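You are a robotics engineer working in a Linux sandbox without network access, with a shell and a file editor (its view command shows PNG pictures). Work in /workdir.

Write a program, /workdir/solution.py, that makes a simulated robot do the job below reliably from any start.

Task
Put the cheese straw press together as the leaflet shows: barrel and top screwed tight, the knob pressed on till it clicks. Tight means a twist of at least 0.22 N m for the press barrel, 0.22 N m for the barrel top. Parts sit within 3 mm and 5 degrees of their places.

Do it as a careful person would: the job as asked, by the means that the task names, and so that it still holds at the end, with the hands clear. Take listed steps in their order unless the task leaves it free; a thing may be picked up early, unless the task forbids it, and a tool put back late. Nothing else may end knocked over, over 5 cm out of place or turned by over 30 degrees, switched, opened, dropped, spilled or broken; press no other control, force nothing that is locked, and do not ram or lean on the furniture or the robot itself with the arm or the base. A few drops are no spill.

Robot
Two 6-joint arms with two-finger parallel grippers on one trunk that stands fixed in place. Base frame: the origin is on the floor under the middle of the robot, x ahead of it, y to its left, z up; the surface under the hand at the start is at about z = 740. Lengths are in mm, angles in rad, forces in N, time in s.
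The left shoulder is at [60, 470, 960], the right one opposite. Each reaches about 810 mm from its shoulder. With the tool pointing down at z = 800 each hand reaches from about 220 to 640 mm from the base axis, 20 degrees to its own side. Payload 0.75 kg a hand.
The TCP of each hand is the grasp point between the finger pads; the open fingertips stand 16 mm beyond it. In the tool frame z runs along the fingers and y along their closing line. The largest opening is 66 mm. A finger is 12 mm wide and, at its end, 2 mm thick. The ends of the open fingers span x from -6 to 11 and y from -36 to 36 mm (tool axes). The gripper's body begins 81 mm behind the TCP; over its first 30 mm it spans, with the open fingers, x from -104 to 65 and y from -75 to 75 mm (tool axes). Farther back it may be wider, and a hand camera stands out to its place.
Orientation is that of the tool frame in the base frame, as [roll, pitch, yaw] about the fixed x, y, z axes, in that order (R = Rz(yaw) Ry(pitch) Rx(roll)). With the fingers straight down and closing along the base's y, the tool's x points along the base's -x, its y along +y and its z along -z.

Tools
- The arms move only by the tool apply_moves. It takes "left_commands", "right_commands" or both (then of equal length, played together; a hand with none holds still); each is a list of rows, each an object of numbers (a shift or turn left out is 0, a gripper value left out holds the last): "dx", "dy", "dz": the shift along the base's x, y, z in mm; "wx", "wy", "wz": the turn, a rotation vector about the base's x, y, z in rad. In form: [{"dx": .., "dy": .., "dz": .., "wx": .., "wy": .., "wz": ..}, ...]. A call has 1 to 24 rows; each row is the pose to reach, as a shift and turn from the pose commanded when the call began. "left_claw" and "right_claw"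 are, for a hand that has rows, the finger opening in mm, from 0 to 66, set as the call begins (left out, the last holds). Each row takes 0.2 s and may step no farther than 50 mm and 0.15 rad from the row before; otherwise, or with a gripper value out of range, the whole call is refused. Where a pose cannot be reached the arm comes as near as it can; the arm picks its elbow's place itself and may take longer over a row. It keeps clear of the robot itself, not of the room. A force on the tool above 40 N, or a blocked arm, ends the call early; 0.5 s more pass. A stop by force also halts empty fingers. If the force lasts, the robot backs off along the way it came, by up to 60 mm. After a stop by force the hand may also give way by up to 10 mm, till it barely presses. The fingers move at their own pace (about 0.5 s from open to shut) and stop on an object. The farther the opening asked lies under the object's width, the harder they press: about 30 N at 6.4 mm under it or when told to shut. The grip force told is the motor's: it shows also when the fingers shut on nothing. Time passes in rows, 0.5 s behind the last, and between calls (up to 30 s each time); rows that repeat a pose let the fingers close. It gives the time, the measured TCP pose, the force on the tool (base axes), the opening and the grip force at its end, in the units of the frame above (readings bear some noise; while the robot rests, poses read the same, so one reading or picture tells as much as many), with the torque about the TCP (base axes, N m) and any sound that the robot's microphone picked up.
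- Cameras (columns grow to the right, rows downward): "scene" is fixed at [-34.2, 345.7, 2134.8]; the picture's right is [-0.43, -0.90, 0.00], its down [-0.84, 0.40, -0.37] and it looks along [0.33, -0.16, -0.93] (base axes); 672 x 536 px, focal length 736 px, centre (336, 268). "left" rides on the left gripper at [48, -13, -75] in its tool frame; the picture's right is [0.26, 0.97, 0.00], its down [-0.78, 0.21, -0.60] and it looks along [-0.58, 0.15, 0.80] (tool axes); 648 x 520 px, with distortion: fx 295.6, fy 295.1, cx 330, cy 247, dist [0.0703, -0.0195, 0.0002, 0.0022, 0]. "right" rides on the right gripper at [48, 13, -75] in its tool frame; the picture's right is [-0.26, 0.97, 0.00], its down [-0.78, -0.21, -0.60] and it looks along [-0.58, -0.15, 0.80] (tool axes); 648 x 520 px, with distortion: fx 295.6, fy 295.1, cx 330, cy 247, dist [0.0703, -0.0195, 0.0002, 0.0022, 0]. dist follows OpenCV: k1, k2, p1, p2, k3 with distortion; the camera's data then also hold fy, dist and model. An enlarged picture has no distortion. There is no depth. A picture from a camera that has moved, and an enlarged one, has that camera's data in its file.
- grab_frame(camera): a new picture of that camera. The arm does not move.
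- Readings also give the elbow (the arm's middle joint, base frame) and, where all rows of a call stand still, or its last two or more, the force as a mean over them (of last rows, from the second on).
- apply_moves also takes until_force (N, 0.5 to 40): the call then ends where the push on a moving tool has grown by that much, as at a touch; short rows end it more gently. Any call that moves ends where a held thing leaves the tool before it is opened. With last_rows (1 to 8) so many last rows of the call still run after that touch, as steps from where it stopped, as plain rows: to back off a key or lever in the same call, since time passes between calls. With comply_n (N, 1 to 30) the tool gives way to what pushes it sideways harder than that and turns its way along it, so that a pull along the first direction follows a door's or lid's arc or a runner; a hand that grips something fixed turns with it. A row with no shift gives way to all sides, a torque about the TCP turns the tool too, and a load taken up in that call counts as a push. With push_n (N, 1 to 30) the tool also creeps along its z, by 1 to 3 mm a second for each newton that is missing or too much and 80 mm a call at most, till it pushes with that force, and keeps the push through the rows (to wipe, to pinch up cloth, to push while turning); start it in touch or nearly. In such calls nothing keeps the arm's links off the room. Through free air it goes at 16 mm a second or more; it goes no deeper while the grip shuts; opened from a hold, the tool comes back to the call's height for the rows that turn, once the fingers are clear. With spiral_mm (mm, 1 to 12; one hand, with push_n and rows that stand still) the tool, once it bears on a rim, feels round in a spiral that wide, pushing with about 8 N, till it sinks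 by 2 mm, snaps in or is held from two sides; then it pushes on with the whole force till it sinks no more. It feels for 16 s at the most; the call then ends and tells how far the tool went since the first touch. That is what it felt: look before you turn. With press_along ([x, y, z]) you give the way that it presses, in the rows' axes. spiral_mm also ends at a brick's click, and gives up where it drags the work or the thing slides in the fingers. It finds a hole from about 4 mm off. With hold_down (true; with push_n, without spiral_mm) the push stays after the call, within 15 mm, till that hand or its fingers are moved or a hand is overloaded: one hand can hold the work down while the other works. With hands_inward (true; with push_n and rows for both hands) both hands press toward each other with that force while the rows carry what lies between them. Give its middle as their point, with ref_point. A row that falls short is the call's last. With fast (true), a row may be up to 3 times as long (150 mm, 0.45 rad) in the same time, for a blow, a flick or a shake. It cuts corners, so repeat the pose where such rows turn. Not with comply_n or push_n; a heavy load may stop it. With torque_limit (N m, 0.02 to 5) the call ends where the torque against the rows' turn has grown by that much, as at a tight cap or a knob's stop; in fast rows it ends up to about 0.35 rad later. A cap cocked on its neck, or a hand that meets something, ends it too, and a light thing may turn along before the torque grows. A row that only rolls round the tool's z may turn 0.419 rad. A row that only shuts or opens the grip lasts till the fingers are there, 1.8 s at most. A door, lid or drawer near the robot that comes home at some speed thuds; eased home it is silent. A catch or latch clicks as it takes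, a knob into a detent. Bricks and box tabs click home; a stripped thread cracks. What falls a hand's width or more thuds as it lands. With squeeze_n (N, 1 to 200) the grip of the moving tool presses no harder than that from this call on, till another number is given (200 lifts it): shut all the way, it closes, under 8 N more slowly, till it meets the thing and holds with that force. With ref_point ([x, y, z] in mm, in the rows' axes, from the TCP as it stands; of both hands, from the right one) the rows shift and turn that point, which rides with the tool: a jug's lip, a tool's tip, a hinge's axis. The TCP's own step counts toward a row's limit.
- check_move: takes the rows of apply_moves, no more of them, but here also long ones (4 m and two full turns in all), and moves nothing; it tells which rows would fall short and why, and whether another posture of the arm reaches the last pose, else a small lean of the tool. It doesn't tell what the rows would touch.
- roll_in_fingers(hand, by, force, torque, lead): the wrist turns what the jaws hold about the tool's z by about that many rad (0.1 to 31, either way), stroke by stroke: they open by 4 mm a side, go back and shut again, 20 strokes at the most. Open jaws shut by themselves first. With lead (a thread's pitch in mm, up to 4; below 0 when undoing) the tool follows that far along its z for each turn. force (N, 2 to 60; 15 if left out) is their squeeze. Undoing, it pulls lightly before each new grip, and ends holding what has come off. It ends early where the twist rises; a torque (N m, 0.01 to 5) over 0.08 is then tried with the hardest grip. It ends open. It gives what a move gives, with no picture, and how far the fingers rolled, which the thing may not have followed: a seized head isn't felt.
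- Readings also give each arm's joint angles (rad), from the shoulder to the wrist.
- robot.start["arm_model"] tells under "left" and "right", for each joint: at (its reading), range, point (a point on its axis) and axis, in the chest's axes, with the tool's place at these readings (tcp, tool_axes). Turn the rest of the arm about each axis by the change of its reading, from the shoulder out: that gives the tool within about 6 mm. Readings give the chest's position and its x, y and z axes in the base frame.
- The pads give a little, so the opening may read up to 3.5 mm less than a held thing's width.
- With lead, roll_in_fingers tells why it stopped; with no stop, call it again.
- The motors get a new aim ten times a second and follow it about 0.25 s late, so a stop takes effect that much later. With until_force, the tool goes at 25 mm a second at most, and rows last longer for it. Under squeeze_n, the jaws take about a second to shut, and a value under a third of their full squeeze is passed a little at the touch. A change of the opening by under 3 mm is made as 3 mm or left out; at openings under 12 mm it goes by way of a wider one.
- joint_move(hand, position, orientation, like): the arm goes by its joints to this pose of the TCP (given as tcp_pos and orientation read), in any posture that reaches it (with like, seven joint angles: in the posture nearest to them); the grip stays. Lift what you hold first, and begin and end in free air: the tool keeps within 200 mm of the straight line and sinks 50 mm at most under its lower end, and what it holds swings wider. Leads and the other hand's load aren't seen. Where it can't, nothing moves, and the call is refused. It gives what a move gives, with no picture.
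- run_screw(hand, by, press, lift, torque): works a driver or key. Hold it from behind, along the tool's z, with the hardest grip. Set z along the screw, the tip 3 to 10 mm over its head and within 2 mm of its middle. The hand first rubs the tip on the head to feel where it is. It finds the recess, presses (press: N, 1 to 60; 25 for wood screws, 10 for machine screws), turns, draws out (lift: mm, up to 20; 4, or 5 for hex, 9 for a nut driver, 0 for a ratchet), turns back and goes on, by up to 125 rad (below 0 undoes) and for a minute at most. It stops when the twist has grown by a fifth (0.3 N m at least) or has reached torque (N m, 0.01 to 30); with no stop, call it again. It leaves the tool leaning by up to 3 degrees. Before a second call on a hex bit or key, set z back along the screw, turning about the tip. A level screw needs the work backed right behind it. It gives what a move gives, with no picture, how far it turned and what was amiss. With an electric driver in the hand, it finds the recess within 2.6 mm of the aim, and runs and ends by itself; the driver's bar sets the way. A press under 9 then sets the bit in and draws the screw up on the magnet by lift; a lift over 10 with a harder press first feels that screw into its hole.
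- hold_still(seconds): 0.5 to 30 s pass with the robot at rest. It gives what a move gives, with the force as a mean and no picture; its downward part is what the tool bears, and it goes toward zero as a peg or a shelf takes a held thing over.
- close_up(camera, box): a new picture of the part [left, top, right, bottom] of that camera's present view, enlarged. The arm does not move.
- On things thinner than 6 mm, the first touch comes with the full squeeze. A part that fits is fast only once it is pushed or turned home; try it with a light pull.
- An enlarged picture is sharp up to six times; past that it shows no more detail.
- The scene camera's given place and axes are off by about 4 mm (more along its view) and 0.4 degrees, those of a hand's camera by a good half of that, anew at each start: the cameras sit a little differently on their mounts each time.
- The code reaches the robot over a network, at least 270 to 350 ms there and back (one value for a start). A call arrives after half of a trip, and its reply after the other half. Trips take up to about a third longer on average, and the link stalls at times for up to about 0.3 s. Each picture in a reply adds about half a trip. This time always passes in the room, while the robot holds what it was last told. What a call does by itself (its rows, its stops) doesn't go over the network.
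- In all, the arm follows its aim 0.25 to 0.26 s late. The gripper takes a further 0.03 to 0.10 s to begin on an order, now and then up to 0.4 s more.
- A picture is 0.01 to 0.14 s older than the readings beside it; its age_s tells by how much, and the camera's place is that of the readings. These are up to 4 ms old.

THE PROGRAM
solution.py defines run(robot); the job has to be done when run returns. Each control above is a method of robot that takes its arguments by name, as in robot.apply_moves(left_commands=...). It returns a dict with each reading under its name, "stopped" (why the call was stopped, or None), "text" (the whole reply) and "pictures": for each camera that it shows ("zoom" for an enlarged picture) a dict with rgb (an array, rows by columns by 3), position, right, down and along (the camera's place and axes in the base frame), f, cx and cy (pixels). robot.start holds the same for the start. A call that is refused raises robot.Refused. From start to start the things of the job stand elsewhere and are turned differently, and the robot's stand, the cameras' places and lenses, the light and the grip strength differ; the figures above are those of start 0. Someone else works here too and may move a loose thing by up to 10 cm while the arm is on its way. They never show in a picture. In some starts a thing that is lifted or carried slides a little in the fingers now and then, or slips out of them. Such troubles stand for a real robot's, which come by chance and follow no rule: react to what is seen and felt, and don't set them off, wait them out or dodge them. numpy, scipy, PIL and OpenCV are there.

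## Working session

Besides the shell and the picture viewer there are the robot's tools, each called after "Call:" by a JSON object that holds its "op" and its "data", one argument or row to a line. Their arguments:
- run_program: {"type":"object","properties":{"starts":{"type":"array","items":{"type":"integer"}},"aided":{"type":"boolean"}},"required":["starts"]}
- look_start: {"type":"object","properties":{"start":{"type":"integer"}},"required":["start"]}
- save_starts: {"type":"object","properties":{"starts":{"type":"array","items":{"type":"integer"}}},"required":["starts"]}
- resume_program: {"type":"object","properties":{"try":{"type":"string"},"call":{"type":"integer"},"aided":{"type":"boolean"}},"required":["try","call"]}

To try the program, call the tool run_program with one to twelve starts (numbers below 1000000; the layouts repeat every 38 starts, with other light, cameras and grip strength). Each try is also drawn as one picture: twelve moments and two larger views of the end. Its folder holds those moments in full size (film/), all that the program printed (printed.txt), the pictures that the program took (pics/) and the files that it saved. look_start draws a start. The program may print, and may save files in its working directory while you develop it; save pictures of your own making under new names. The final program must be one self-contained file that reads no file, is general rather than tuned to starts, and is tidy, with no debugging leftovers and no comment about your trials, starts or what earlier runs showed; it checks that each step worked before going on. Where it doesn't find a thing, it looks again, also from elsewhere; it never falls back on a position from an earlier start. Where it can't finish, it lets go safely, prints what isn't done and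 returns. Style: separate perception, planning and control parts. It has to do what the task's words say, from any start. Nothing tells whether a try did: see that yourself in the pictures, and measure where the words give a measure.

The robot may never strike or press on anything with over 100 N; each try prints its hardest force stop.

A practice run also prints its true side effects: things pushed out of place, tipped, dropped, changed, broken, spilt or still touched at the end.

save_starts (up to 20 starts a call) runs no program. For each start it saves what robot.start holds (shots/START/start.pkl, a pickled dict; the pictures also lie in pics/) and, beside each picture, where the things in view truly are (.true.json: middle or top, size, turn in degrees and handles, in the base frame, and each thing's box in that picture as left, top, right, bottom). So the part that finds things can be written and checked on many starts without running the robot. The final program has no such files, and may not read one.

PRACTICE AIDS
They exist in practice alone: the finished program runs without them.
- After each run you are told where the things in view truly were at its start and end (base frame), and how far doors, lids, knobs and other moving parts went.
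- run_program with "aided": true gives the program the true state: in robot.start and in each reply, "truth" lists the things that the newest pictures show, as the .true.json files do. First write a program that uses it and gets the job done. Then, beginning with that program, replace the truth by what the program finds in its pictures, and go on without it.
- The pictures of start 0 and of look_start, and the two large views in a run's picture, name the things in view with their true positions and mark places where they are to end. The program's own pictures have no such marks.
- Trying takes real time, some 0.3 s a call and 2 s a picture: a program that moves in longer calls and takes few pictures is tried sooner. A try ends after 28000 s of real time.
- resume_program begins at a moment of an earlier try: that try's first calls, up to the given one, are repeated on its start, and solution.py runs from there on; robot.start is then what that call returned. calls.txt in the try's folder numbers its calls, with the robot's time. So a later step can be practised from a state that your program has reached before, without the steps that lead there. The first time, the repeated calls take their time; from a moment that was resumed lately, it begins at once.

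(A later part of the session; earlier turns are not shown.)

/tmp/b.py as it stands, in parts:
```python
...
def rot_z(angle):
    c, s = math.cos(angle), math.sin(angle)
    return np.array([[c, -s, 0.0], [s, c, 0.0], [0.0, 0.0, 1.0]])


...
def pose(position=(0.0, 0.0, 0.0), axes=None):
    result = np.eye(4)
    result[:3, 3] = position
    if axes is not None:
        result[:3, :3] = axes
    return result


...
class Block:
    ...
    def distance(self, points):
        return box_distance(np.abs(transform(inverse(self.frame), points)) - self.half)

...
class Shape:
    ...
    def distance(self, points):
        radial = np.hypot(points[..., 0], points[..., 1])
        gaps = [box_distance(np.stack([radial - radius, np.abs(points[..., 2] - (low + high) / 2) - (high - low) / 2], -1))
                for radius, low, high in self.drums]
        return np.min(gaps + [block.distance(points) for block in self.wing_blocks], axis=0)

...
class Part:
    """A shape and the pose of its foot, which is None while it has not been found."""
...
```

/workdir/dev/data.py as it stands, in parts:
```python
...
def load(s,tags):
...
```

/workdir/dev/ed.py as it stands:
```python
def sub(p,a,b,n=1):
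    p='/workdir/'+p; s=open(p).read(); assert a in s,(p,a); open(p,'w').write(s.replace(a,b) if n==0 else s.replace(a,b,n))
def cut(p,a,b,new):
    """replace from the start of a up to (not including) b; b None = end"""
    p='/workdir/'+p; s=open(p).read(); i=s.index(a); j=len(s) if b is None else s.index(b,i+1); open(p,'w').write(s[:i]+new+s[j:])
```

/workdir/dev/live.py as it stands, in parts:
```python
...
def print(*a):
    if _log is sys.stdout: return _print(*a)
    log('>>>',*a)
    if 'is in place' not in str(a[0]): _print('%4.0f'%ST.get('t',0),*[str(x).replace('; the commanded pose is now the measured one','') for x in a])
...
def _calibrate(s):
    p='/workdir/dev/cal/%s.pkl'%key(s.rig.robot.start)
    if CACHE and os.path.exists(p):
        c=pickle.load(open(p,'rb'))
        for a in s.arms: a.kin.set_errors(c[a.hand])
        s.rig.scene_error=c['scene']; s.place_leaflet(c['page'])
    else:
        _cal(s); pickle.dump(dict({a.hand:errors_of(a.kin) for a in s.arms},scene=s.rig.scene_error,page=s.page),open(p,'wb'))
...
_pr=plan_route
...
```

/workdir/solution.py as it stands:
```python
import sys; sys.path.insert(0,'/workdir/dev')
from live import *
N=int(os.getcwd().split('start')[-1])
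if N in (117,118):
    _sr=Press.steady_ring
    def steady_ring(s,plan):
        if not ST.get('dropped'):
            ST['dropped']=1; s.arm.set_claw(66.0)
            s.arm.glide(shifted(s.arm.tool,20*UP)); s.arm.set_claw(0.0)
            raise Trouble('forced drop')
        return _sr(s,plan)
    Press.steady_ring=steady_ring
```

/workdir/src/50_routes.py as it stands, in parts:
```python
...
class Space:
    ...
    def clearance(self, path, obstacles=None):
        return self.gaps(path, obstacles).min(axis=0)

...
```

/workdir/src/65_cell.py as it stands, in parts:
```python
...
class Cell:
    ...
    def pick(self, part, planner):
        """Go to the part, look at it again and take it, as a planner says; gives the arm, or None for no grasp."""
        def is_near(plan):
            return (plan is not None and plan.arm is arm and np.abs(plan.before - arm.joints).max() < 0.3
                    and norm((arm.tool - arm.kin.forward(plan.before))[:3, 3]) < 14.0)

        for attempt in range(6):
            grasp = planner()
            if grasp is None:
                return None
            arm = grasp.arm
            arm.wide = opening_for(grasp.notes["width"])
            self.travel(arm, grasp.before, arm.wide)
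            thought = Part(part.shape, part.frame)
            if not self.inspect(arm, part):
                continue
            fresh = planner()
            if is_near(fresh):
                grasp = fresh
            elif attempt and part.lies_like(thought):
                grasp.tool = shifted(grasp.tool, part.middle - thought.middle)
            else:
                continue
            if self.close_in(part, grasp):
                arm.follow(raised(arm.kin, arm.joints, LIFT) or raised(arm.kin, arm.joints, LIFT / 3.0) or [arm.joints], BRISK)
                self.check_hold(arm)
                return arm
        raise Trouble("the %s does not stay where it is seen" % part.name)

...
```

```bash
cd /workdir && cat > /tmp/e.py <<'EOF'
import sys; sys.path.insert(0,'/workdir/dev')
from ed import *
sub('src/65_cell.py','part.lies_like(thought)','part.distance(thought.rims).max() < 2.5')
EOF
python /tmp/e.py; cat > dev/route2.py <<'EOF'
import sys; sys.path.insert(0,'/workdir/dev')
from live import *
import live
np.set_printoptions(precision=2)
for f in sorted(glob.glob('/workdir/runs/0[45]*/fits/*route.pkl')):
    space,b,e=pickle.load(open(f,'rb'))
    t=time.time()
    r=live._pr(space,b,e); print(f[14:],'  route',None if r is None else (len(r),space.clearance([b]+r).round().astype(int).tolist(),np.abs(r[-1]-e).max(),np.abs(np.diff([b]+r,axis=0)).max()),'%.1fs'%(time.time()-t))
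EOF
python dev/route2.py; python - <<'EOF'
import sys; sys.path.insert(0,'/workdir/dev')
from live import *
for n,s in SHAPES.items():
    p=Part(s,np.eye(4)); print(n,p.distance(p.rims).max().round(2), Part(s,pose([1,1,0.5],rot_z(0.02))).distance(p.rims).max().round(2))
EOF
```

```text
046_start76/fits/202_route.pkl   route (95, [18, 23, 30, 33, 35, 34, 34, 37, 40, 43, 45, 47, 49, 51, 55, 54, 54, 54, 55, 57, 57, 59, 58, 59, 58, 59, 59, 60, 60, 57, 54, 51, 48, 44, 37, 29, 33, 46, 54, 53, 57, 66, 79, 93, 110, 126, 144, 162, 179, 197, 212, 212, 212, 211, 211, 210, 209, 208, 207, 206, 207, 208, 209, 210, 210, 210, 210, 210, 210, 209, 209, 209, 209, 209, 208, 208, 208, 205, 199, 194, 188, 183, 178, 173, 169, 164, 164, 165, 165, 165, 166, 165, 163, 160, 158, 157], np.float64(0.0), np.float64(0.05236040370397976)) 4.6s
046_start76/fits/206_route.pkl   route (65, [13, 13, 13, 13, 13, 13, 13, 13, 13, 14, 17, 23, 30, 36, 42, 49, 57, 65, 61, 51, 40, 36, 37, 43, 54, 68, 83, 100, 117, 130, 145, 160, 175, 190, 205, 209, 209, 209, 209, 208, 208, 208, 208, 208, 207, 207, 207, 207, 207, 206, 206, 206, 206, 205, 205, 205, 204, 202, 196, 190, 184, 178, 173, 167, 162, 157], np.float64(0.0), np.float64(0.04717791524554382)) 2.8s
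046_start76/fits/210_route.pkl   route (58, [9, 10, 12, 17, 23, 30, 36, 43, 50, 57, 65, 61, 50, 40, 36, 38, 43, 54, 68, 84, 100, 116, 129, 144, 159, 174, 189, 205, 208, 208, 208, 208, 208, 208, 207, 207, 207, 207, 207, 207, 206, 206, 206, 206, 205, 205, 205, 205, 204, 204, 202, 196, 190, 184, 178, 173, 167, 162, 157], np.float64(0.0), np.float64(0.047288772619136665)) 3.2s
048_start93/fits/297_route.pkl   route (104, [5, 8, 9, 10, 14, 17, 21, 24, 27, 25, 22, 23, 24, 28, 31, 31, 31, 29, 30, 31, 34, 33, 33, 34, 36, 39, 39, 41, 42, 43, 44, 45, 46, 47, 48, 48, 49, 49, 51, 52, 53, 53, 55, 54, 56, 56, 58, 58, 59, 59, 51, 41, 36, 35, 33, 35, 42, 53, 63, 73, 83, 95, 109, 123, 139, 154, 170, 186, 201, 212, 212, 212, 212, 212, 211, 211, 211, 211, 211, 211, 211, 211, 211, 211, 211, 210, 210, 210, 210, 210, 209, 209, 208, 207, 207, 206, 203, 198, 192, 187, 182, 176, 171, 166, 161], np.float64(0.0), np.float64(0.04210685608385867)) 4.2s
049_start24/fits/325_route.pkl   route None 4.6s
050_start119/fits/230_route.pkl   route (117, [153, 157, 161, 166, 171, 176, 181, 186, 192, 197, 203, 204, 204, 204, 205, 205, 205, 205, 206, 206, 206, 206, 207, 207, 207, 207, 208, 208, 208, 208, 208, 208, 209, 209, 209, 209, 209, 209, 209, 209, 195, 181, 166, 151, 137, 124, 111, 99, 87, 76, 66, 57, 50, 44, 42, 43, 46, 51, 56, 59, 64, 70, 64, 60, 57, 55, 53, 53, 54, 57, 61, 59, 57, 55, 54, 53, 51, 50, 49, 48, 46, 45, 46, 44, 43, 42, 40, 40, 39, 38, 37, 37, 37, 35, 36, 35, 35, 36, 34, 33, 31, 31, 29, 30, 28, 28, 28, 28, 29, 27, 26, 25, 25, 24, 20, 14, 10, 7], np.float64(0.0), np.float64(0.04153924797862629)) 4.0s
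050_start119/fits/267_route.pkl   route (117, [154, 158, 162, 167, 172, 177, 182, 187, 192, 198, 203, 204, 204, 205, 205, 205, 205, 206, 206, 206, 206, 206, 207, 207, 207, 207, 207, 208, 208, 208, 208, 208, 208, 208, 209, 209, 209, 209, 209, 207, 196, 181, 166, 151, 137, 124, 111, 99, 87, 76, 66, 57, 50, 45, 42, 42, 45, 49, 52, 55, 59, 65, 61, 57, 54, 52, 51, 50, 51, 53, 56, 60, 59, 57, 55, 54, 52, 51, 49, 49, 47, 47, 46, 45, 42, 42, 41, 40, 40, 39, 38, 37, 37, 36, 36, 35, 35, 34, 35, 33, 32, 31, 29, 30, 28, 28, 28, 29, 29, 26, 27, 24, 24, 24, 20, 14, 10, 7], np.float64(0.0), np.float64(0.041149045019555186)) 3.6s
050_start119/fits/391_route.pkl   route (66, [24, 26, 22, 22, 25, 29, 32, 33, 35, 38, 41, 44, 48, 53, 59, 65, 70, 74, 75, 78, 82, 86, 90, 94, 99, 101, 82, 63, 46, 33, 29, 33, 40, 39, 41, 50, 62, 77, 92, 107, 118, 128, 130, 125, 127, 128, 130, 129, 123, 117, 111, 105, 100, 96, 92, 89, 87, 82, 77, 73, 67, 60, 54, 49, 45, 41, 38], np.float64(0.0), np.float64(0.0381727992892158)) 4.9s
ring 0.0 1.5
die 0.0 1.41
barrel 0.0 1.5
plunger 0.1 1.59
yoke 0.0 2.26
top 0.0 1.5
collar 0.0 1.41
knob 0.0 1.5
```

```bash
cd /workdir && cp dev/stub.py solution.py
```

```text
(no output)
```

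Call:
{"op": "run_program", "data": {
  "starts": [125,126,127,128,129,130,131,132,133,134,135,136],
  "aided": true
}}

```text
start 125: the program ran to its end; ended at 1466 s after 668 calls; force stops 0; side effects: none; picture: runs/051_start125/film.png
truly, at the start (base frame, mm): press foot ring middle [496.0, 71.0, 758.0], turned -120.0 degrees; star die middle [406.0, 197.0, 751.0], turned -127.0 degrees; plunger middle [714.0, -249.0, 753.0], turned 85.0 degrees; finger yoke middle [338.0, 302.0, 755.0], turned -31.0 degrees; stop collar middle [347.0, -129.0, 759.0], turned 137.0 degrees; press barrel middle [642.0, 350.0, 766.0], turned -92.0 degrees; barrel top middle [431.0, -46.0, 755.0], turned 12.0 degrees; palm knob middle [416.0, -321.0, 755.0], turned 165.0 degrees; maple board middle [447.0, -187.0, 745.0], turned -96.0 degrees; maple board middle [427.0, 349.0, 745.0], turned -81.0 degrees
truly, at the end (base frame, mm): press foot ring middle [398.0, 88.0, 758.0], turned -177.0 degrees; star die middle [398.0, 88.0, 759.0], turned -148.0 degrees; plunger middle [398.0, 88.0, 837.0], turned -172.0 degrees; finger yoke middle [398.0, 88.0, 858.0], turned -26.0 degrees; stop collar middle [398.0, 88.0, 889.0], turned -135.0 degrees; press barrel middle [398.0, 88.0, 820.0], turned 124.0 degrees; barrel top middle [398.0, 88.0, 871.0], turned 97.0 degrees; palm knob middle [398.0, 88.0, 923.0], turned -138.0 degrees; maple board middle [427.0, 349.0, 745.0], turned -81.0 degrees
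 696 The barrel is tight at 0.40 N m.
 774 Trouble with the plunger: the right hand was stopped: stopped in row 6 (right hand): the held thing left the tool.
1258 The top is tight at 0.38 N m.
1460 The press is put together.
1466 cpu 49 calls 668 MB 234

start 126: the program ran to its end; ended at 1196 s after 567 calls; force stops 0; side effects: none; picture: runs/051_start126/film.png
truly, at the start (base frame, mm): press foot ring middle [435.0, 96.0, 758.0], turned -90.0 degrees; star die middle [531.0, 338.0, 756.0], turned -107.0 degrees; plunger middle [457.0, 3.0, 822.0], turned -18.0 degrees; finger yoke middle [471.0, 184.0, 745.0], turned 5.0 degrees; stop collar middle [417.0, -145.0, 759.0], turned 160.0 degrees; press barrel middle [321.0, 434.0, 805.0], turned 111.0 degrees; barrel top middle [551.0, 84.0, 748.0], turned -176.0 degrees; palm knob middle [502.0, -205.0, 765.0], turned -37.0 degrees; maple board middle [415.0, -209.0, 745.0], turned -80.0 degrees; maple board middle [398.0, 419.0, 745.0], turned -89.0 degrees; leaflet middle [763.0, 128.0, 873.0], turned -87.0 degrees
truly, at the end (base frame, mm): press foot ring middle [326.0, 119.0, 758.0], turned -162.0 degrees; star die middle [326.0, 119.0, 759.0], turned 152.0 degrees; plunger middle [326.0, 118.0, 837.0], turned -24.0 degrees; finger yoke middle [326.0, 119.0, 858.0], turned -33.0 degrees; stop collar middle [326.0, 119.0, 889.0], turned -107.0 degrees; press barrel middle [326.0, 119.0, 820.0], turned -3.0 degrees; barrel top middle [326.0, 119.0, 871.0], turned 160.0 degrees; palm knob middle [326.0, 118.0, 923.0], turned -51.0 degrees; maple board middle [398.0, 419.0, 745.0], turned -89.0 degrees
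 577 The barrel is tight at 0.34 N m.
1004 The top is tight at 0.36 N m.
1190 The press is put together.
1196 cpu 39 calls 567 MB 240

start 127: the program ran to its end; ended at 1160 s after 552 calls; force stops 0; side effects: none; picture: runs/051_start127/film.png
truly, at the start (base frame, mm): press foot ring middle [435.0, 250.0, 758.0], turned -93.0 degrees; star die middle [331.0, 196.0, 746.0], turned -75.0 degrees; plunger middle [391.0, -289.0, 753.0], turned 136.0 degrees; finger yoke middle [462.0, 660.0, 755.0], turned -177.0 degrees; stop collar middle [443.0, 83.0, 749.0], turned -126.0 degrees; press barrel middle [340.0, 338.0, 795.0], turned 149.0 degrees; barrel top middle [548.0, 267.0, 748.0], turned 43.0 degrees; palm knob middle [417.0, 144.0, 755.0], turned -34.0 degrees; maple board middle [439.0, -57.0, 745.0], turned -93.0 degrees; maple board middle [410.0, 579.0, 745.0], turned -78.0 degrees; leaflet middle [764.0, 249.0, 873.0], turned -103.0 degrees
truly, at the end (base frame, mm): press foot ring middle [425.0, 173.0, 758.0], turned -155.0 degrees; star die middle [425.0, 172.0, 759.0], turned -121.0 degrees; finger yoke middle [425.0, 173.0, 858.0], turned 130.0 degrees; stop collar middle [425.0, 172.0, 889.0], turned -115.0 degrees; press barrel middle [425.0, 173.0, 820.0], turned 75.0 degrees; barrel top middle [425.0, 173.0, 871.0], turned 4.0 degrees; palm knob middle [425.0, 173.0, 923.0], turned -31.0 degrees; maple board middle [410.0, 579.0, 745.0], turned -78.0 degrees
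 584 The barrel is tight at 0.41 N m.
 992 The top is tight at 0.35 N m.
1155 The press is put together.
1160 cpu 38 calls 552 MB 235

start 128: the program ran to its end; ended at 1205 s after 560 calls; force stops 0; side effects: none; picture: runs/051_start128/film.png
truly, at the start (base frame, mm): press foot ring middle [465.0, 195.0, 758.0], turned -73.0 degrees; star die middle [504.0, 331.0, 746.0], turned -141.0 degrees; plunger middle [421.0, 95.0, 822.0], turned -170.0 degrees; finger yoke middle [560.0, 469.0, 755.0], turned -156.0 degrees; stop collar middle [559.0, -91.0, 759.0], turned 129.0 degrees; press barrel middle [359.0, 317.0, 795.0], turned 47.0 degrees; barrel top middle [354.0, -108.0, 758.0], turned -45.0 degrees; palm knob middle [525.0, 60.0, 755.0], turned 134.0 degrees; maple board middle [430.0, -110.0, 745.0], turned -89.0 degrees
truly, at the end (base frame, mm): press foot ring middle [307.0, 197.0, 758.0], turned -134.0 degrees; star die middle [306.0, 197.0, 759.0], turned 111.0 degrees; plunger middle [307.0, 197.0, 837.0], turned -170.0 degrees; finger yoke middle [307.0, 198.0, 858.0], turned 155.0 degrees; stop collar middle [307.0, 197.0, 889.0], turned 163.0 degrees; press barrel middle [307.0, 197.0, 820.0], turned -53.0 degrees; barrel top middle [307.0, 197.0, 871.0], turned 40.0 degrees; palm knob middle [307.0, 197.0, 923.0], turned 126.0 degrees; maple board middle [458.0, 525.0, 745.0], turned -87.0 degrees
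 613 The barrel is tight at 0.36 N m.
1018 The top is tight at 0.33 N m.
1200 The press is put together.
1205 cpu 37 calls 560 MB 240

start 129: the program ran to its end; ended at 1293 s after 586 calls; force stops 0; side effects: none; picture: runs/051_start129/film.png
truly, at the start (base frame, mm): press foot ring middle [452.0, 58.0, 758.0], turned -103.0 degrees; star die middle [283.0, 311.0, 756.0], turned 4.0 degrees; plunger middle [430.0, -168.0, 832.0], turned 124.0 degrees; finger yoke middle [393.0, 436.0, 755.0], turned 148.0 degrees; stop collar middle [408.0, -51.0, 749.0], turned -19.0 degrees; press barrel middle [275.0, 168.0, 766.0], turned 169.0 degrees; barrel top middle [615.0, 113.0, 748.0], turned 110.0 degrees; palm knob middle [609.0, -140.0, 765.0], turned -86.0 degrees; maple board middle [426.0, 340.0, 745.0], turned -98.0 degrees; maple board middle [483.0, -221.0, 745.0], turned -85.0 degrees
truly, at the end (base frame, mm): press foot ring middle [421.0, 133.0, 758.0], turned -175.0 degrees; plunger middle [421.0, 133.0, 837.0], turned 166.0 degrees; finger yoke middle [421.0, 134.0, 858.0], turned 162.0 degrees; stop collar middle [421.0, 133.0, 889.0], turned -8.0 degrees; press barrel middle [421.0, 133.0, 820.0], turned -179.0 degrees; barrel top middle [421.0, 133.0, 871.0], turned -10.0 degrees; palm knob middle [421.0, 133.0, 923.0], turned -38.0 degrees; maple board middle [426.0, 340.0, 745.0], turned -98.0 degrees
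 239 Trouble with the ring: the left hand was stopped: stopped in row 6 (left hand): the held thing left the tool.
 641 The barrel is tight at 0.38 N m.
1099 The top is tight at 0.34 N m.
1287 The press is put together.
1292 cpu 43 calls 586 MB 237

start 130: the program ran to its end; ended at 1184 s after 553 calls; force stops 0; side effects: none; picture: runs/051_start130/film.png
truly, at the start (base frame, mm): press foot ring middle [426.0, 109.0, 758.0], turned -91.0 degrees; star die middle [517.0, 214.0, 746.0], turned -31.0 degrees; plunger middle [466.0, -213.0, 832.0], turned -64.0 degrees; finger yoke middle [395.0, 554.0, 753.0], turned -11.0 degrees; stop collar middle [593.0, -258.0, 752.0], turned -88.0 degrees; press barrel middle [595.0, 289.0, 766.0], turned 87.0 degrees; barrel top middle [360.0, 32.0, 748.0], turned 176.0 degrees; palm knob middle [307.0, -91.0, 765.0], turned -145.0 degrees; maple board middle [420.0, -169.0, 745.0], turned -90.0 degrees
truly, at the end (base frame, mm): press foot ring middle [416.0, 110.0, 758.0], turned -151.0 degrees; star die middle [416.0, 110.0, 759.0], turned -91.0 degrees; plunger middle [416.0, 110.0, 837.0], turned -12.0 degrees; finger yoke middle [416.0, 111.0, 858.0], turned -22.0 degrees; stop collar middle [416.0, 110.0, 889.0], turned -134.0 degrees; press barrel middle [416.0, 110.0, 820.0], turned 13.0 degrees; barrel top middle [416.0, 110.0, 871.0], turned -133.0 degrees; palm knob middle [416.0, 110.0, 923.0], turned -124.0 degrees; maple board middle [365.0, 423.0, 745.0], turned -93.0 degrees
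 600 The barrel is tight at 0.43 N m.
 998 The top is tight at 0.34 N m.
1179 The press is put together.
1184 cpu 44 calls 553 MB 239

start 131: the program ran to its end; ended at 1139 s after 507 calls; force stops 0; side effects: none; picture: runs/051_start131/film.png
truly, at the start (base frame, mm): press foot ring middle [421.0, 280.0, 758.0], turned -57.0 degrees; star die middle [329.0, 642.0, 756.0], turned -86.0 degrees; plunger middle [289.0, -54.0, 832.0], turned -13.0 degrees; finger yoke middle [519.0, 518.0, 755.0], turned -134.0 degrees; stop collar middle [536.0, 124.0, 754.0], turned -114.0 degrees; press barrel middle [460.0, 739.0, 805.0], turned -74.0 degrees; barrel top middle [531.0, 358.0, 748.0], turned -1.0 degrees; palm knob middle [360.0, 120.0, 765.0], turned 108.0 degrees; maple board middle [439.0, 6.0, 745.0], turned -102.0 degrees; maple board middle [427.0, 626.0, 745.0], turned -80.0 degrees
truly, at the end (base frame, mm): press foot ring middle [335.0, 209.0, 758.0], turned 161.0 degrees; finger yoke middle [334.0, 209.0, 858.0], turned 159.0 degrees; stop collar middle [335.0, 209.0, 889.0], turned 124.0 degrees; press barrel middle [335.0, 209.0, 820.0], turned 124.0 degrees; barrel top middle [335.0, 209.0, 871.0], turned -51.0 degrees; palm knob middle [334.0, 209.0, 923.0], turned 114.0 degrees; maple board middle [427.0, 626.0, 745.0], turned -80.0 degrees
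 630 The barrel is tight at 0.40 N m.
1024 The top is tight at 0.36 N m.
1134 The press is put together.
1139 cpu 47 calls 507 MB 234

start 132: the program ran to its end; ended at 1336 s after 596 calls; force stops 0; side effects: none; picture: runs/051_start132/film.png
truly, at the start (base frame, mm): press foot ring middle [441.0, 119.0, 758.0], turned -62.0 degrees; star die middle [464.0, 335.0, 756.0], turned 0.0 degrees; plunger middle [607.0, -55.0, 832.0], turned -32.0 degrees; finger yoke middle [411.0, 488.0, 755.0], turned 13.0 degrees; stop collar middle [569.0, 78.0, 749.0], turned -10.0 degrees; press barrel middle [598.0, 227.0, 795.0], turned -42.0 degrees; barrel top middle [349.0, 72.0, 748.0], turned -19.0 degrees; palm knob middle [518.0, -238.0, 765.0], turned -122.0 degrees; maple board middle [451.0, -138.0, 745.0], turned -96.0 degrees; maple board middle [421.0, 428.0, 745.0], turned -90.0 degrees
truly, at the end (base frame, mm): press foot ring middle [428.0, 126.0, 758.0], turned -122.0 degrees; star die middle [428.0, 125.0, 759.0], turned -89.0 degrees; plunger middle [428.0, 126.0, 837.0], turned 11.0 degrees; finger yoke middle [428.0, 126.0, 858.0], turned -38.0 degrees; stop collar middle [428.0, 126.0, 889.0], turned -60.0 degrees; press barrel middle [428.0, 126.0, 820.0], turned -121.0 degrees; barrel top middle [428.0, 126.0, 871.0], turned 21.0 degrees; palm knob middle [428.0, 126.0, 923.0], turned -64.0 degrees; maple board middle [421.0, 428.0, 745.0], turned -90.0 degrees
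 257 Trouble with the die: the left hand was stopped: stopped in row 6 (left hand): the held thing left the tool.
 674 The barrel is tight at 0.35 N m.
1122 The top is tight at 0.36 N m.
1330 The press is put together.
1336 cpu 42 calls 596 MB 237

start 133: the program ran to its end; ended at 1191 s after 539 calls; force stops 0; side effects: none; picture: runs/051_start133/film.png
truly, at the start (base frame, mm): press foot ring middle [416.0, 160.0, 758.0], turned -77.0 degrees; star die middle [354.0, 323.0, 746.0], turned 108.0 degrees; plunger middle [550.0, -108.0, 832.0], turned 76.0 degrees; finger yoke middle [478.0, 412.0, 755.0], turned -49.0 degrees; stop collar middle [404.0, -216.0, 759.0], turned 21.0 degrees; press barrel middle [575.0, 267.0, 795.0], turned 109.0 degrees; barrel top middle [307.0, 117.0, 748.0], turned -118.0 degrees; palm knob middle [341.0, -153.0, 765.0], turned -18.0 degrees; maple board middle [439.0, -99.0, 745.0], turned -92.0 degrees
truly, at the end (base frame, mm): press foot ring middle [406.0, 167.0, 758.0], turned -142.0 degrees; star die middle [406.0, 168.0, 759.0], turned 43.0 degrees; plunger middle [406.0, 168.0, 837.0], turned 88.0 degrees; finger yoke middle [405.0, 168.0, 858.0], turned -17.0 degrees; stop collar middle [406.0, 168.0, 889.0], turned 101.0 degrees; press barrel middle [406.0, 167.0, 820.0], turned 17.0 degrees; barrel top middle [406.0, 167.0, 871.0], turned -65.0 degrees; palm knob middle [406.0, 168.0, 923.0], turned 51.0 degrees; maple board middle [357.0, 499.0, 745.0], turned -92.0 degrees
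 549 The barrel is tight at 0.45 N m.
 976 The top is tight at 0.36 N m.
1185 The press is put together.
1190 cpu 36 calls 539 MB 236

start 134: the program ran to its end; ended at 1254 s after 580 calls; force stops 0; side effects: none; picture: runs/051_start134/film.png
truly, at the start (base frame, mm): press foot ring middle [462.0, 151.0, 758.0], turned -108.0 degrees; star die middle [361.0, 96.0, 746.0], turned -100.0 degrees; plunger middle [490.0, -161.0, 832.0], turned 63.0 degrees; finger yoke middle [484.0, 549.0, 755.0], turned 80.0 degrees; stop collar middle [406.0, -32.0, 759.0], turned 166.0 degrees; press barrel middle [411.0, 364.0, 805.0], turned -57.0 degrees; barrel top middle [547.0, -59.0, 758.0], turned -48.0 degrees; palm knob middle [357.0, -158.0, 765.0], turned 95.0 degrees; maple board middle [435.0, -142.0, 745.0], turned -98.0 degrees
truly, at the end (base frame, mm): press foot ring middle [446.0, 159.0, 758.0], turned -172.0 degrees; plunger middle [446.0, 159.0, 837.0], turned 111.0 degrees; finger yoke middle [446.0, 159.0, 858.0], turned -40.0 degrees; stop collar middle [446.0, 159.0, 889.0], turned -136.0 degrees; press barrel middle [446.0, 159.0, 820.0], turned -149.0 degrees; barrel top middle [446.0, 159.0, 871.0], turned -13.0 degrees; palm knob middle [446.0, 159.0, 923.0], turned 163.0 degrees; maple board middle [458.0, 480.0, 745.0], turned -89.0 degrees
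 559 The barrel is tight at 0.38 N m.
 771 Trouble with the top: the left hand was stopped: stopped in row 6 (left hand): the held thing left the tool.
1061 The top is tight at 0.33 N m.
1249 The press is put together.
1254 cpu 39 calls 580 MB 238

start 135: the program ran to its end; ended at 1129 s after 545 calls; force stops 0; side effects: none; picture: runs/051_start135/film.png
truly, at the start (base frame, mm): press foot ring middle [439.0, 216.0, 758.0], turned -94.0 degrees; star die middle [527.0, 545.0, 756.0], turned 52.0 degrees; plunger middle [300.0, 133.0, 822.0], turned -10.0 degrees; finger yoke middle [347.0, 349.0, 745.0], turned -141.0 degrees; stop collar middle [356.0, 207.0, 749.0], turned 134.0 degrees; press barrel middle [555.0, 647.0, 805.0], turned -155.0 degrees; barrel top middle [463.0, 58.0, 758.0], turned -83.0 degrees; palm knob middle [492.0, -123.0, 765.0], turned -170.0 degrees; maple board middle [426.0, -63.0, 745.0], turned -95.0 degrees; maple board middle [408.0, 565.0, 745.0], turned -90.0 degrees; leaflet middle [756.0, 268.0, 873.0], turned -84.0 degrees
truly, at the end (base frame, mm): press foot ring middle [406.0, 162.0, 758.0], turned -159.0 degrees; star die middle [407.0, 162.0, 759.0], turned -78.0 degrees; plunger middle [407.0, 161.0, 837.0], turned 0.0 degrees; finger yoke middle [407.0, 161.0, 858.0], turned 158.0 degrees; stop collar middle [407.0, 161.0, 889.0], turned 43.0 degrees; press barrel middle [406.0, 162.0, 820.0], turned 74.0 degrees; barrel top middle [406.0, 162.0, 871.0], turned -128.0 degrees; palm knob middle [407.0, 161.0, 923.0], turned -154.0 degrees; maple board middle [408.0, 565.0, 745.0], turned -90.0 degrees
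 213 Trouble with the ring: the left hand was stopped: stopped in row 6 (left hand): the held thing left the tool.
 589 The barrel is tight at 0.41 N m.
 938 The top is tight at 0.41 N m.
1124 The press is put together.
1129 cpu 43 calls 545 MB 239

start 136: the program ran to its end; ended at 1277 s after 592 calls; force stops 0; side effects: none; picture: runs/051_start136/film.png
truly, at the start (base frame, mm): press foot ring middle [447.0, 68.0, 758.0], turned -74.0 degrees; star die middle [599.0, 287.0, 754.0], turned 163.0 degrees; plunger middle [526.0, 78.0, 753.0], turned 177.0 degrees; finger yoke middle [573.0, 432.0, 755.0], turned -58.0 degrees; stop collar middle [553.0, 61.0, 749.0], turned 177.0 degrees; press barrel middle [430.0, 210.0, 795.0], turned 73.0 degrees; barrel top middle [503.0, -258.0, 758.0], turned 28.0 degrees; palm knob middle [322.0, -207.0, 765.0], turned -104.0 degrees; maple board middle [421.0, -169.0, 745.0], turned -85.0 degrees; maple board middle [449.0, 397.0, 745.0], turned -93.0 degrees
truly, at the end (base frame, mm): press foot ring middle [385.0, 90.0, 758.0], turned 163.0 degrees; star die middle [385.0, 90.0, 759.0], turned -74.0 degrees; plunger middle [386.0, 90.0, 837.0], turned 122.0 degrees; finger yoke middle [386.0, 90.0, 858.0], turned -27.0 degrees; stop collar middle [385.0, 90.0, 889.0], turned 93.0 degrees; press barrel middle [385.0, 90.0, 820.0], turned -7.0 degrees; barrel top middle [385.0, 90.0, 871.0], turned 151.0 degrees; palm knob middle [386.0, 90.0, 923.0], turned -10.0 degrees; maple board middle [449.0, 397.0, 745.0], turned -93.0 degrees
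 639 The barrel is tight at 0.41 N m.
1090 The top is tight at 0.39 N m.
1271 The press is put together.
1276 cpu 55 calls 592 MB 238
```

```bash
cd /workdir && cat runs/04[3-9]*/printed.txt runs/05*/printed.txt | grep -i "trouble\|stopping\|does not go in" | sed 's/^ *[0-9]* //; s/stopped in row [0-9]*//; s/[0-9]* mm/N mm/' | sort | uniq -c | sort -rn | head -50; cat runs/0[45]*/log.txt | grep -o "heard[^']*" | sort | uniq -c | sort -rn | head
```

```text
     12 Trouble with the barrel: the press is not to be seen where it stood.
     11 Trouble with the die: the die stays cocked in the ring.
      9 Trouble with the die: the die lay cocked in the ring.
      9 Trouble with the barrel: there is no free way for the right arm.
      4 Trouble with the die: the left hand was stopped:  (left hand): the held thing left the tool.
      4 Trouble with the barrel: the barrel has slipped out of the fingers.
      3 Trouble with the top: the left hand was stopped:  (left hand): the held thing left the tool.
      3 Trouble with the barrel: the left hand was stopped:  (left hand): the held thing left the tool.
      2 Trouble with the ring: the left hand was stopped:  (left hand): the held thing left the tool.
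      2 Trouble with the die: the left hand cannot go straight on from here.
      2 Stopping: the die could not be put on.  Not done: die, barrel, plunger, yoke, top, collar, knob.
      2 Stopping: the barrel could not be put on.  Not done: barrel, plunger, yoke, top, collar, knob.
      1 Trouble with the yoke: the left hand was stopped:  (left hand): the held thing left the tool.
      1 Trouble with the yoke: the fingers shut to N mm on the yoke.
      1 Trouble with the top: there is no free way for the left arm.
      1 Trouble with the plunger: there is no free way for the left arm.
      1 Trouble with the plunger: the right hand was stopped:  (right hand): the held thing left the tool.
      1 Trouble with the plunger: the plunger has shifted too far in the fingers.
      1 Trouble with the plunger: the plunger does not sit right.
      1 Trouble with the plunger: the left hand was stopped:  (left hand): the force on the tool passed its limit at 40 N (the readings are from after the stop).
      1 Trouble with the knob: the knob does not stay where it is seen.
      1 Trouble with the die: the die has shifted too far in the fingers.
      1 Trouble with the barrel: the left hand was stopped:  (left hand): the force on the tool passed its limit at 41 N (the readings are from after the stop).
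      1 Trouble with the barrel: the fingers shut to N mm on the barrel.
      1 The yoke does not go in; trying again.
      1 The die does not go in; trying again.
     50 heard: snap
      1 heard: thud, thud
```

```bash
cd /workdir && python - <<'EOF'
import glob,re
# where did the 'someone' move things? find 'refit X None' and 'still False'
for f in sorted(glob.glob('runs/04[6-9]*/log.txt')+glob.glob('runs/05*/log.txt')):
    ev=[]
    for l in open(f):
        m=re.match(r'\s*(\d+) #\d+\s+(refit (\w+) None|still (\w+) False)',l)
        if m: ev.append('%s@%s%s'%(m[3] or m[4],m[1],'s' if m[4] else ''))
    print(f[5:-8],ev)
EOF
```

```text
046_start76 []
047_start79 []
047_start82 ['ring@221s', 'ring@226']
047_start83 []
047_start84 []
047_start85 []
047_start87 []
047_start91 []
048_start114 []
048_start88 []
048_start89 []
048_start90 []
048_start92 ['collar@1198s', 'collar@1203']
048_start93 []
048_start94 []
048_start95 []
049_start115 []
049_start116 ['die@305s', 'die@309']
049_start20 ['yoke@745']
049_start21 []
049_start22 []
049_start23 []
049_start24 ['top@831s', 'top@836']
049_start25 ['top@828s', 'top@832']
049_start26 []
049_start27 []
050_start117 []
050_start118 ['die@260s', 'die@264']
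050_start119 []
050_start120 []
050_start121 ['top@826s', 'top@830']
050_start122 []
050_start123 ['top@764s', 'top@768']
050_start124 []
051_start125 ['die@269s', 'die@273']
051_start126 []
051_start127 []
051_start128 []
051_start129 []
051_start130 []
051_start131 ['ring@231s', 'ring@236']
051_start132 ['die@236s', 'die@240']
051_start133 []
051_start134 []
051_start135 []
051_start136 ['ring@237s', 'ring@242']
```

```bash
cd /workdir && grep -l "passed its limit" runs/04[3-9]*/printed.txt runs/05*/printed.txt; for f in $(grep -l "passed its limit" runs/04[3-9]*/log.txt runs/05*/log.txt); do echo == $f; grep -n -B14 -A8 "!!.*passed its limit\|!!.*force on" $f | cut -c1-220; done
```

```text
runs/043_start76/printed.txt
runs/049_start22/printed.txt
== runs/043_start76/log.txt
112- 407 #217 X after ring  177 rel    7
113- 413 #219   line_up left [ 0.3  0.4 -0.4] F [ 0.7 -0.6  1.7] Mz -0.03 op 66.1
114- 415 #220   grip left True 47.3 48.2 N 28.2
115- 424 #223   grip left True 46.7 48.2 N 28.2
116- 429 #227 X down 0.00 push 15 -0.03 -0.03 -0.05 F [ 2.7 -1.9 10.1] q6 1.300 ring  177 rel    7
117- 435 #231 X down 0.00 push 31 -0.02 -0.05 0.01 F [ 5.8 -3.9 24.6] q6 1.300 ring -180 rel    7
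118- 440 #235 X undo -0.03 push 31 -0.29 -0.21 -0.16 F [ 7.5 -3.7 37.4] q6 1.318 ring -179 rel    7
119- 446 #239 X undo -0.06 push 31 -0.22 -0.14 -0.15 F [ 2.7 -0.3 27.3] q6 1.346 ring -177 rel    7
120- 451 #243 X undo -0.09 push 31 -0.31 -0.26 -0.26 F [ 3.3 -0.3 31.2] q6 1.371 ring -176 rel    7
121- 456 #247 X undo -0.12 push 31 -0.40 -0.32 -0.28 F [ 3.2 -0.8 32.1] q6 1.400 ring -175 rel    8
122- 461 #251 X undo -0.15 push 31 -0.41 -0.32 -0.27 F [ 4.7 -1.6 33.2] q6 1.429 ring -174 rel    9
123- 466 #255 X undo -0.18 push 31 -0.37 -0.36 -0.28 F [ 4.4 -1.9 30.9] q6 1.454 ring -173 rel    9
124- 471 #259 X undo -0.21 push 31 -0.36 -0.27 -0.21 F [ 3.6 -0.3 30.4] q6 1.490 ring -171 rel    9
125- 476 #263 X undo -0.24 push 31 -0.21 -0.16 -0.08 F [-3.4  3.4 24.2] q6 1.536 ring -169 rel   10
126: 479 #264    !! [] stopped in row 5 (left hand): the force on the tool passed its limit a [449.0, 173.0, 871.5] [207.2, -656.9, 1080.6]
127- 479 #264 >>> Trouble with the barrel: the left hand was stopped: stopped in row 5 (left hand): the force on the tool passed its limit at 41 N (the readings are from after the stop); the commanded pose is now the mea
128- 479 #264 recover
129- 490 #270 fit_upright ring 0.33/0.25 [449.9 172.5 738.8] err [-0.1  0.6 -1.2] tilt 0.1/0 0.0s
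130- 490 #270 fit_upright barrel 0.61/0.61 [450.5 172.1 762.6] err [ 0.5  0.2 -2.4] tilt 0.1/0 0.0s
131- 490 #270 fit_upright barrel 0.36/0.36 [448.7 174.2 770.1] err [-1.4  2.4  5.1] tilt 0.2/0 0.0s
132- 490 #270 fit_on_axis barrel 0.58/0.58 [450.3 172.7 761.7] err [ 0.3  0.3 -3.3] tilt 0.4/0 0.0s
133- 501 #273   line_up left [-0.  -0.2 -0.1] F [ 0.6 -0.4  1.8] Mz -0.04 op 65.8
134- 502 #274   grip left True 47.3 48.2 N 28.1
== runs/044_start57/log.txt
112- 395 #186 fit_upright barrel 0.66/0.66 [410.  171.1 763. ] err [ 3.   0.1 -2. ] tilt 0.0/0 0.0s
113- 395 #186 fit_upright barrel 0.35/0.35 [408.2 174.1 771. ] err [1.1 3.1 6. ] tilt 0.1/0 0.0s
114- 405 #189   line_up left [-0.   0.4  1.9] F [ 0.7 -0.5  1.8] Mz 0.01 op 65.6
115- 407 #190   grip left True 47.1 48.2 N 32.8
116- 415 #194    !! [] stopped in row 4 (left hand): the torque grew by the amount asked; the [405.6, 179.6, 868.8] [207.8, -656.0, 1081.3]
117- 415 #195 X limit {'torque_limit': 0.3} turned -0.06 tw -0.03 -> -0.03 F [ 2.6 -1.4  4.3] op 46.8 stopped in row 4 (left hand): the torque grew by the amount asked; the commanded pose is now the measured one ring -13
118- 415 #195 T time: 415.1 | left_tcp_pos: [405.6, 179.6, 868.8] | left_orientation: [-3.142, 0.033, -1.007] | left_ft_force: [2.6, -1.4, 4.3] | left_torque: [0.14, -0.02, -0.03] | left_opening: 46.8 | left_finger_force
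119- 427 #200 fit_upright ring 0.36/0.30 [408.3 173.7 739.1] err [ 3.3 -0.3 -0.9] tilt 0.0/0 0.0s
120- 427 #200 fit_upright barrel 0.66/0.66 [408.7 173.3 762.7] err [ 3.7 -0.6 -2.3] tilt 0.0/0 0.0s
121- 427 #200 fit_upright barrel 0.39/0.39 [407.2 176.1 770.4] err [2.  2.4 5.4] tilt 0.3/0 0.0s
122- 437 #203   line_up left [-0.4 -0.1  1.8] F [ 0.5 -0.9  1.7] Mz -0.02 op 65.6
123- 439 #204   grip left True 46.9 48.2 N 33.4
124- 443 #207 X push {'push_n': 30, 'hold_down': True} turned -0.00 tw -0.02 -> -0.10 F [-1.7  1.3 27.2] op 46.8 None ring -137 rel  160 at [405.0, 174.0, 758.0]
125- 443 #207 T time: 443.4 | left_tcp_pos: [406.9, 176.9, 869.1] | left_orientation: [-3.127, 0.0, -0.96] | left_ft_force: [-3.9, 3.2, 32.0] | left_mean force: [-1.73, 1.27, 27.16] | left_still pressing with: 30 | left_
126: 446 #208    !! [] stopped in row 5 (left hand): the force on the tool passed its limit a [408.6, 175.1, 869.1] [207.8, -656.0, 1081.3]
127- 446 #209 X push {'push_n': 30, 'torque_limit': 0.25} turned -0.10 tw -0.10 -> -0.05 F [ 1.1 -0.3  7. ] op 46.8 stopped in row 5 (left hand): the force on the tool passed its limit at 41 N (the readings are from afte
128- 446 #209 T time: 446.1 | left_tcp_pos: [408.6, 175.1, 869.1] | left_orientation: [-3.131, -0.012, -1.054] | left_ft_force: [1.1, -0.3, 7.0] | left_torque: [-0.02, 0.21, -0.05] | left_opening: 46.8 | left_finger_forc
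129- 458 #214 fit_upright ring 0.39/0.36 [410.6 172.  739. ] err [ 2.6 -0.  -1. ] tilt 0.0/0 0.0s
130- 458 #214 fit_upright barrel 0.61/0.61 [411.  171.6 762.7] err [ 3.  -0.4 -2.3] tilt 0.1/0 0.0s
131- 458 #214 fit_upright barrel 0.32/0.32 [409.1 174.7 770.7] err [1.  2.8 5.7] tilt 0.1/0 0.0s
132- 468 #217   line_up left [-0.3 -0.9  1.5] F [ 1.1 -0.9  2. ] Mz 0.03 op 65.6
133- 470 #218   grip left True 47.3 48.2 N 33.1
134- 474 #221 X push {'push_n': 30, 'hold_down': True} turned -0.00 tw -0.03 -> -0.13 F [ 0.1  0.6 27.5] op 47.3 None ring -142 rel  160 at [406.0, 172.0, 758.0]
== runs/049_start22/log.txt
183- 669 #308   joint_move right [ 0.1  0.1  0.   2.  -0.   0.2 -0. ]
184- 682 #313 fit_upright ring 0.38/0.32 [382.5  77.8 739.4] err [-2.5 -2.2 -0.6] tilt 0.0/0 0.0s
185- 682 #313 fit_upright barrel 0.68/0.68 [382.8  77.3 763.4] err [-2.2 -2.7 -1.6] tilt 0.1/0 0.0s
186- 682 #313 fit_upright barrel 0.35/0.35 [381.1  80.  771. ] err [-4.1  0.3  6. ] tilt 0.3/0 0.0s
187- 682 #313 fit_on_axis barrel 0.64/0.64 [382.5  77.4 762.7] err [-2.4 -2.7 -2.3] tilt 0.1/0 0.1s
188- 682 #313 >>> The barrel is in place.
189- 682 #313 plan_fitting_grasp plunger None 0.0s
190- 682 #313 plan_moving_grasp plunger left 3.0 [  1.4 115.    3.1] [ 0.6  0.8  1.1  0.2  1.1 -1. ] 2.4s
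191- 688 #315 refit plunger 0.63/0.57 [529.8  -6.8 760.3] err [-2.  -3.5 -1.7] tilt 96.3/96 0.7s
192- 688 #315 plan_moving_grasp plunger left 2.7 [  1.4 115.    3.1] [ 0.6  0.8  1.1  0.2  1.1 -1. ] 2.0s
193- 696 #317   line_up left [-0.1  0.8 -0.3] F [-5.8  3.9  1.4] Mz -0.02 op 25.5
194- 696 #318   still plunger True 0.54 [ 0.2 -1.  -0. ]
195- 699 #319   advance left z 757 [0.3 1.3 2.4] [] F [-9.9  9.2  7.6] Mz -0.02 op 26.2
196- 700 #320   advance left z 757 [1.2 0.7 2.5] [3.7] F [-10.6  10.   10.8] Mz -0.08 op 26.6
197: 702 #321    !! [] stopped in row 2 (left hand): the force on the tool passed its limit a [524.8, 109.3, 755.9] [208.5, -657.6, 1082.4]
198- 702 #321 >>> Trouble with the plunger: the left hand was stopped: stopped in row 2 (left hand): the force on the tool passed its limit at 40 N (the readings are from after the stop); the commanded pose is now the me
199- 702 #321 recover
200- 712 #327 fit_upright barrel 0.66/0.66 [383.   77.5 763.5] err [-2.  -2.5 -1.5] tilt 0.0/0 0.0s
201- 712 #327 fit_upright barrel 0.66/0.66 [383.   77.5 763.6] err [-2.  -2.5 -1.4] tilt 0.0/0 0.0s
202- 712 #327 fit_on_axis plunger 0.29/0.16 [383.   77.6 753.5] err [-144.4    0.1   82.5] tilt 0.5/96 0.0s
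203- 712 #327 plan_fitting_grasp plunger None 0.0s
204- 712 #327 plan_moving_grasp plunger left 3.0 [  1.4 115.    3.1] [ 0.6  0.8  1.1  0.2  1.1 -1. ] 2.3s
205- 718 #329 refit plunger 0.59/0.48 [530.3  -7.7 760.4] err [-1.2 -3.4 -1.5] tilt 96.3/96 0.7s
```

```bash
cd /workdir && for f in runs/04[2-9]*/log.txt runs/05*/log.txt; do grep -B12 "hand_over" $f | grep "plan_moving\|hand_over" | tail -2 | tr '\n' ' ' | cut -c1-150 | sed "s|^|${f:5:12} |"; done | grep hand_over; echo; grep -c "lay_down" runs/04[2-9]*/log.txt runs/05*/log.txt | grep -v ":0"; grep -c "shift_aside" runs/04[2-9]*/log.txt runs/05*/log.txt | grep -v ":0"; ls dev shots | head -150
```

```text
050_start119 1239 #579 plan_moving_grasp knob right 2.8 [2.3 3.  3.1] [ 0.7  0.9  1.2  0.9  0.8 -1.7] 0.2s 1253 #586 hand_over 

runs/042_start86/log.txt:1
runs/042_start87/log.txt:1
runs/047_start87/log.txt:3
runs/048_start92/log.txt:1
runs/049_start26/log.txt:1
runs/050_start124/log.txt:1
runs/051_start125/log.txt:2
runs/051_start130/log.txt:1
runs/042_start84/log.txt:1
runs/045_start84/log.txt:1
runs/047_start84/log.txt:1
runs/050_start122/log.txt:1
dev:
__pycache__
boards.py
build.py
built_041.py
cal
cal1.pkl
cal1.py
cal2.py
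cal3.pkl
cal3.py
cal4.pkl
cal4.py
cal5.py
cal6.py
cal7.py
chk.py
cock.py
cock2.py
cock3.py
cock4.py
cock5.py
collect.py
data.py
drift.py
ed.py
exp.py
far.py
far2.py
find1.py
find2.py
find3.py
fit1.py
fr.py
fr2.py
hand.py
helds.py
holdmap.py
leans.py
lg.sh
lib0.py
live.py
load.py
off.py
par.sh
plung.py
port2.py
portraits.py
refine.py
refits.py
ringmap.py
ringmap2.py
rnd.py
rnd2.py
route1.py
route2.py
sh.py
sheet.py
show.py
sites.py
src_044
src_047
star.py
stub.py
t.py
truefits.py
unused.py

shots:
0
1
10
11
12
13
14
15
16
17
18
19
2
3
38
39
4
43
5
6
7
8
9
```

Call:
{"op": "save_starts", "data": {
  "starts": [152,153,154,155,156,157,158,159,160,161,162,163,164,165,166,167,168,169,170,171]
}}

```text
shots/152: start.pkl, pics/000_scene.true.json, pics/000_right.true.json, pics/000_left.true.json
shots/153: start.pkl, pics/000_scene.true.json, pics/000_right.true.json, pics/000_left.true.json
shots/154: start.pkl, pics/000_scene.true.json, pics/000_right.true.json, pics/000_left.true.json
shots/155: start.pkl, pics/000_scene.true.json, pics/000_right.true.json, pics/000_left.true.json
shots/156: start.pkl, pics/000_scene.true.json, pics/000_right.true.json, pics/000_left.true.json
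shots/157: start.pkl, pics/000_scene.true.json, pics/000_right.true.json, pics/000_left.true.json
shots/158: start.pkl, pics/000_scene.true.json, pics/000_right.true.json, pics/000_left.true.json
shots/159: start.pkl, pics/000_scene.true.json, pics/000_right.true.json, pics/000_left.true.json
shots/160: start.pkl, pics/000_scene.true.json, pics/000_right.true.json, pics/000_left.true.json
shots/161: start.pkl, pics/000_scene.true.json, pics/000_right.true.json, pics/000_left.true.json
shots/162: start.pkl, pics/000_scene.true.json, pics/000_right.true.json, pics/000_left.true.json
shots/163: start.pkl, pics/000_scene.true.json, pics/000_right.true.json, pics/000_left.true.json
shots/164: start.pkl, pics/000_scene.true.json, pics/000_right.true.json, pics/000_left.true.json
shots/165: start.pkl, pics/000_scene.true.json, pics/000_right.true.json, pics/000_left.true.json
shots/166: start.pkl, pics/000_scene.true.json, pics/000_right.true.json, pics/000_left.true.json
shots/167: start.pkl, pics/000_scene.true.json, pics/000_right.true.json, pics/000_left.true.json
shots/168: start.pkl, pics/000_scene.true.json, pics/000_right.true.json, pics/000_left.true.json
shots/169: start.pkl, pics/000_scene.true.json, pics/000_right.true.json, pics/000_left.true.json
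shots/170: start.pkl, pics/000_scene.true.json, pics/000_right.true.json, pics/000_left.true.json
shots/171: start.pkl, pics/000_scene.true.json, pics/000_right.true.json, pics/000_left.true.json
```

```bash
cd /workdir && python - <<'EOF'
import json,glob
def things(n):
    T={}
    for f in glob.glob('shots/%d/pics/000_*.true.json'%n):
        d=json.load(open(f))
        for t in (d if isinstance(d,list) else d.get('things',d)):
            T.setdefault(t['name'],t)
    return T
for n in list(range(152,172)):
    for m in (n,n%38):
        T=things(m)
        print(m,' '.join('%s%s t%s'%(k.split()[-1],[int(x) for x in t['centre'][:2]],t.get('tilt')) for k,t in T.items() if t.get('tilt',0)>10 and 'leaf' not in k), '| missing', [k for k in ('ring','die','barrel','plunger','yoke','top','collar','knob') if not any(x.endswith(k) for x in T)])
EOF
```

```text
152  | missing []
0  | missing []
153  | missing []
1  | missing []
154  | missing []
2  | missing []
155 top[291, 23] t18 | missing []
3 top[291, 23] t18 | missing []
156 plunger[372, -275] t96 | missing []
4 plunger[372, -275] t96 | missing []
157 knob[441, 62] t180 | missing []
5 knob[441, 62] t180 | missing []
158  | missing []
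6  | missing []
159 top[615, -236] t15 | missing []
7 top[615, -236] t15 | missing []
160 plunger[416, 105] t81 top[553, -32] t12 | missing []
8 plunger[416, 105] t81 top[553, -32] t12 | missing []
161  | missing []
9  | missing []
162 plunger[701, -83] t96 | missing []
10 plunger[701, -83] t96 | missing []
163 die[406, 197] t13 plunger[714, -249] t96 barrel[642, 350] t88 top[431, -46] t14 | missing []
11 die[406, 197] t13 plunger[714, -249] t96 barrel[642, 350] t88 top[431, -46] t14 | missing []
164  | missing []
12  | missing []
165 plunger[391, -289] t96 | missing []
13 plunger[391, -289] t96 | missing []
166  | missing []
14  | missing []
167 barrel[275, 168] t88 | missing []
15 barrel[275, 168] t88 | missing []
168 yoke[395, 554] t16 collar[593, -258] t90 barrel[595, 289] t88 | missing []
16 yoke[395, 554] t16 collar[593, -258] t90 barrel[595, 289] t88 | missing []
169 collar[536, 124] t35 | missing []
17 collar[536, 124] t35 | missing []
170  | missing []
18  | missing []
171  | missing []
19  | missing []
```

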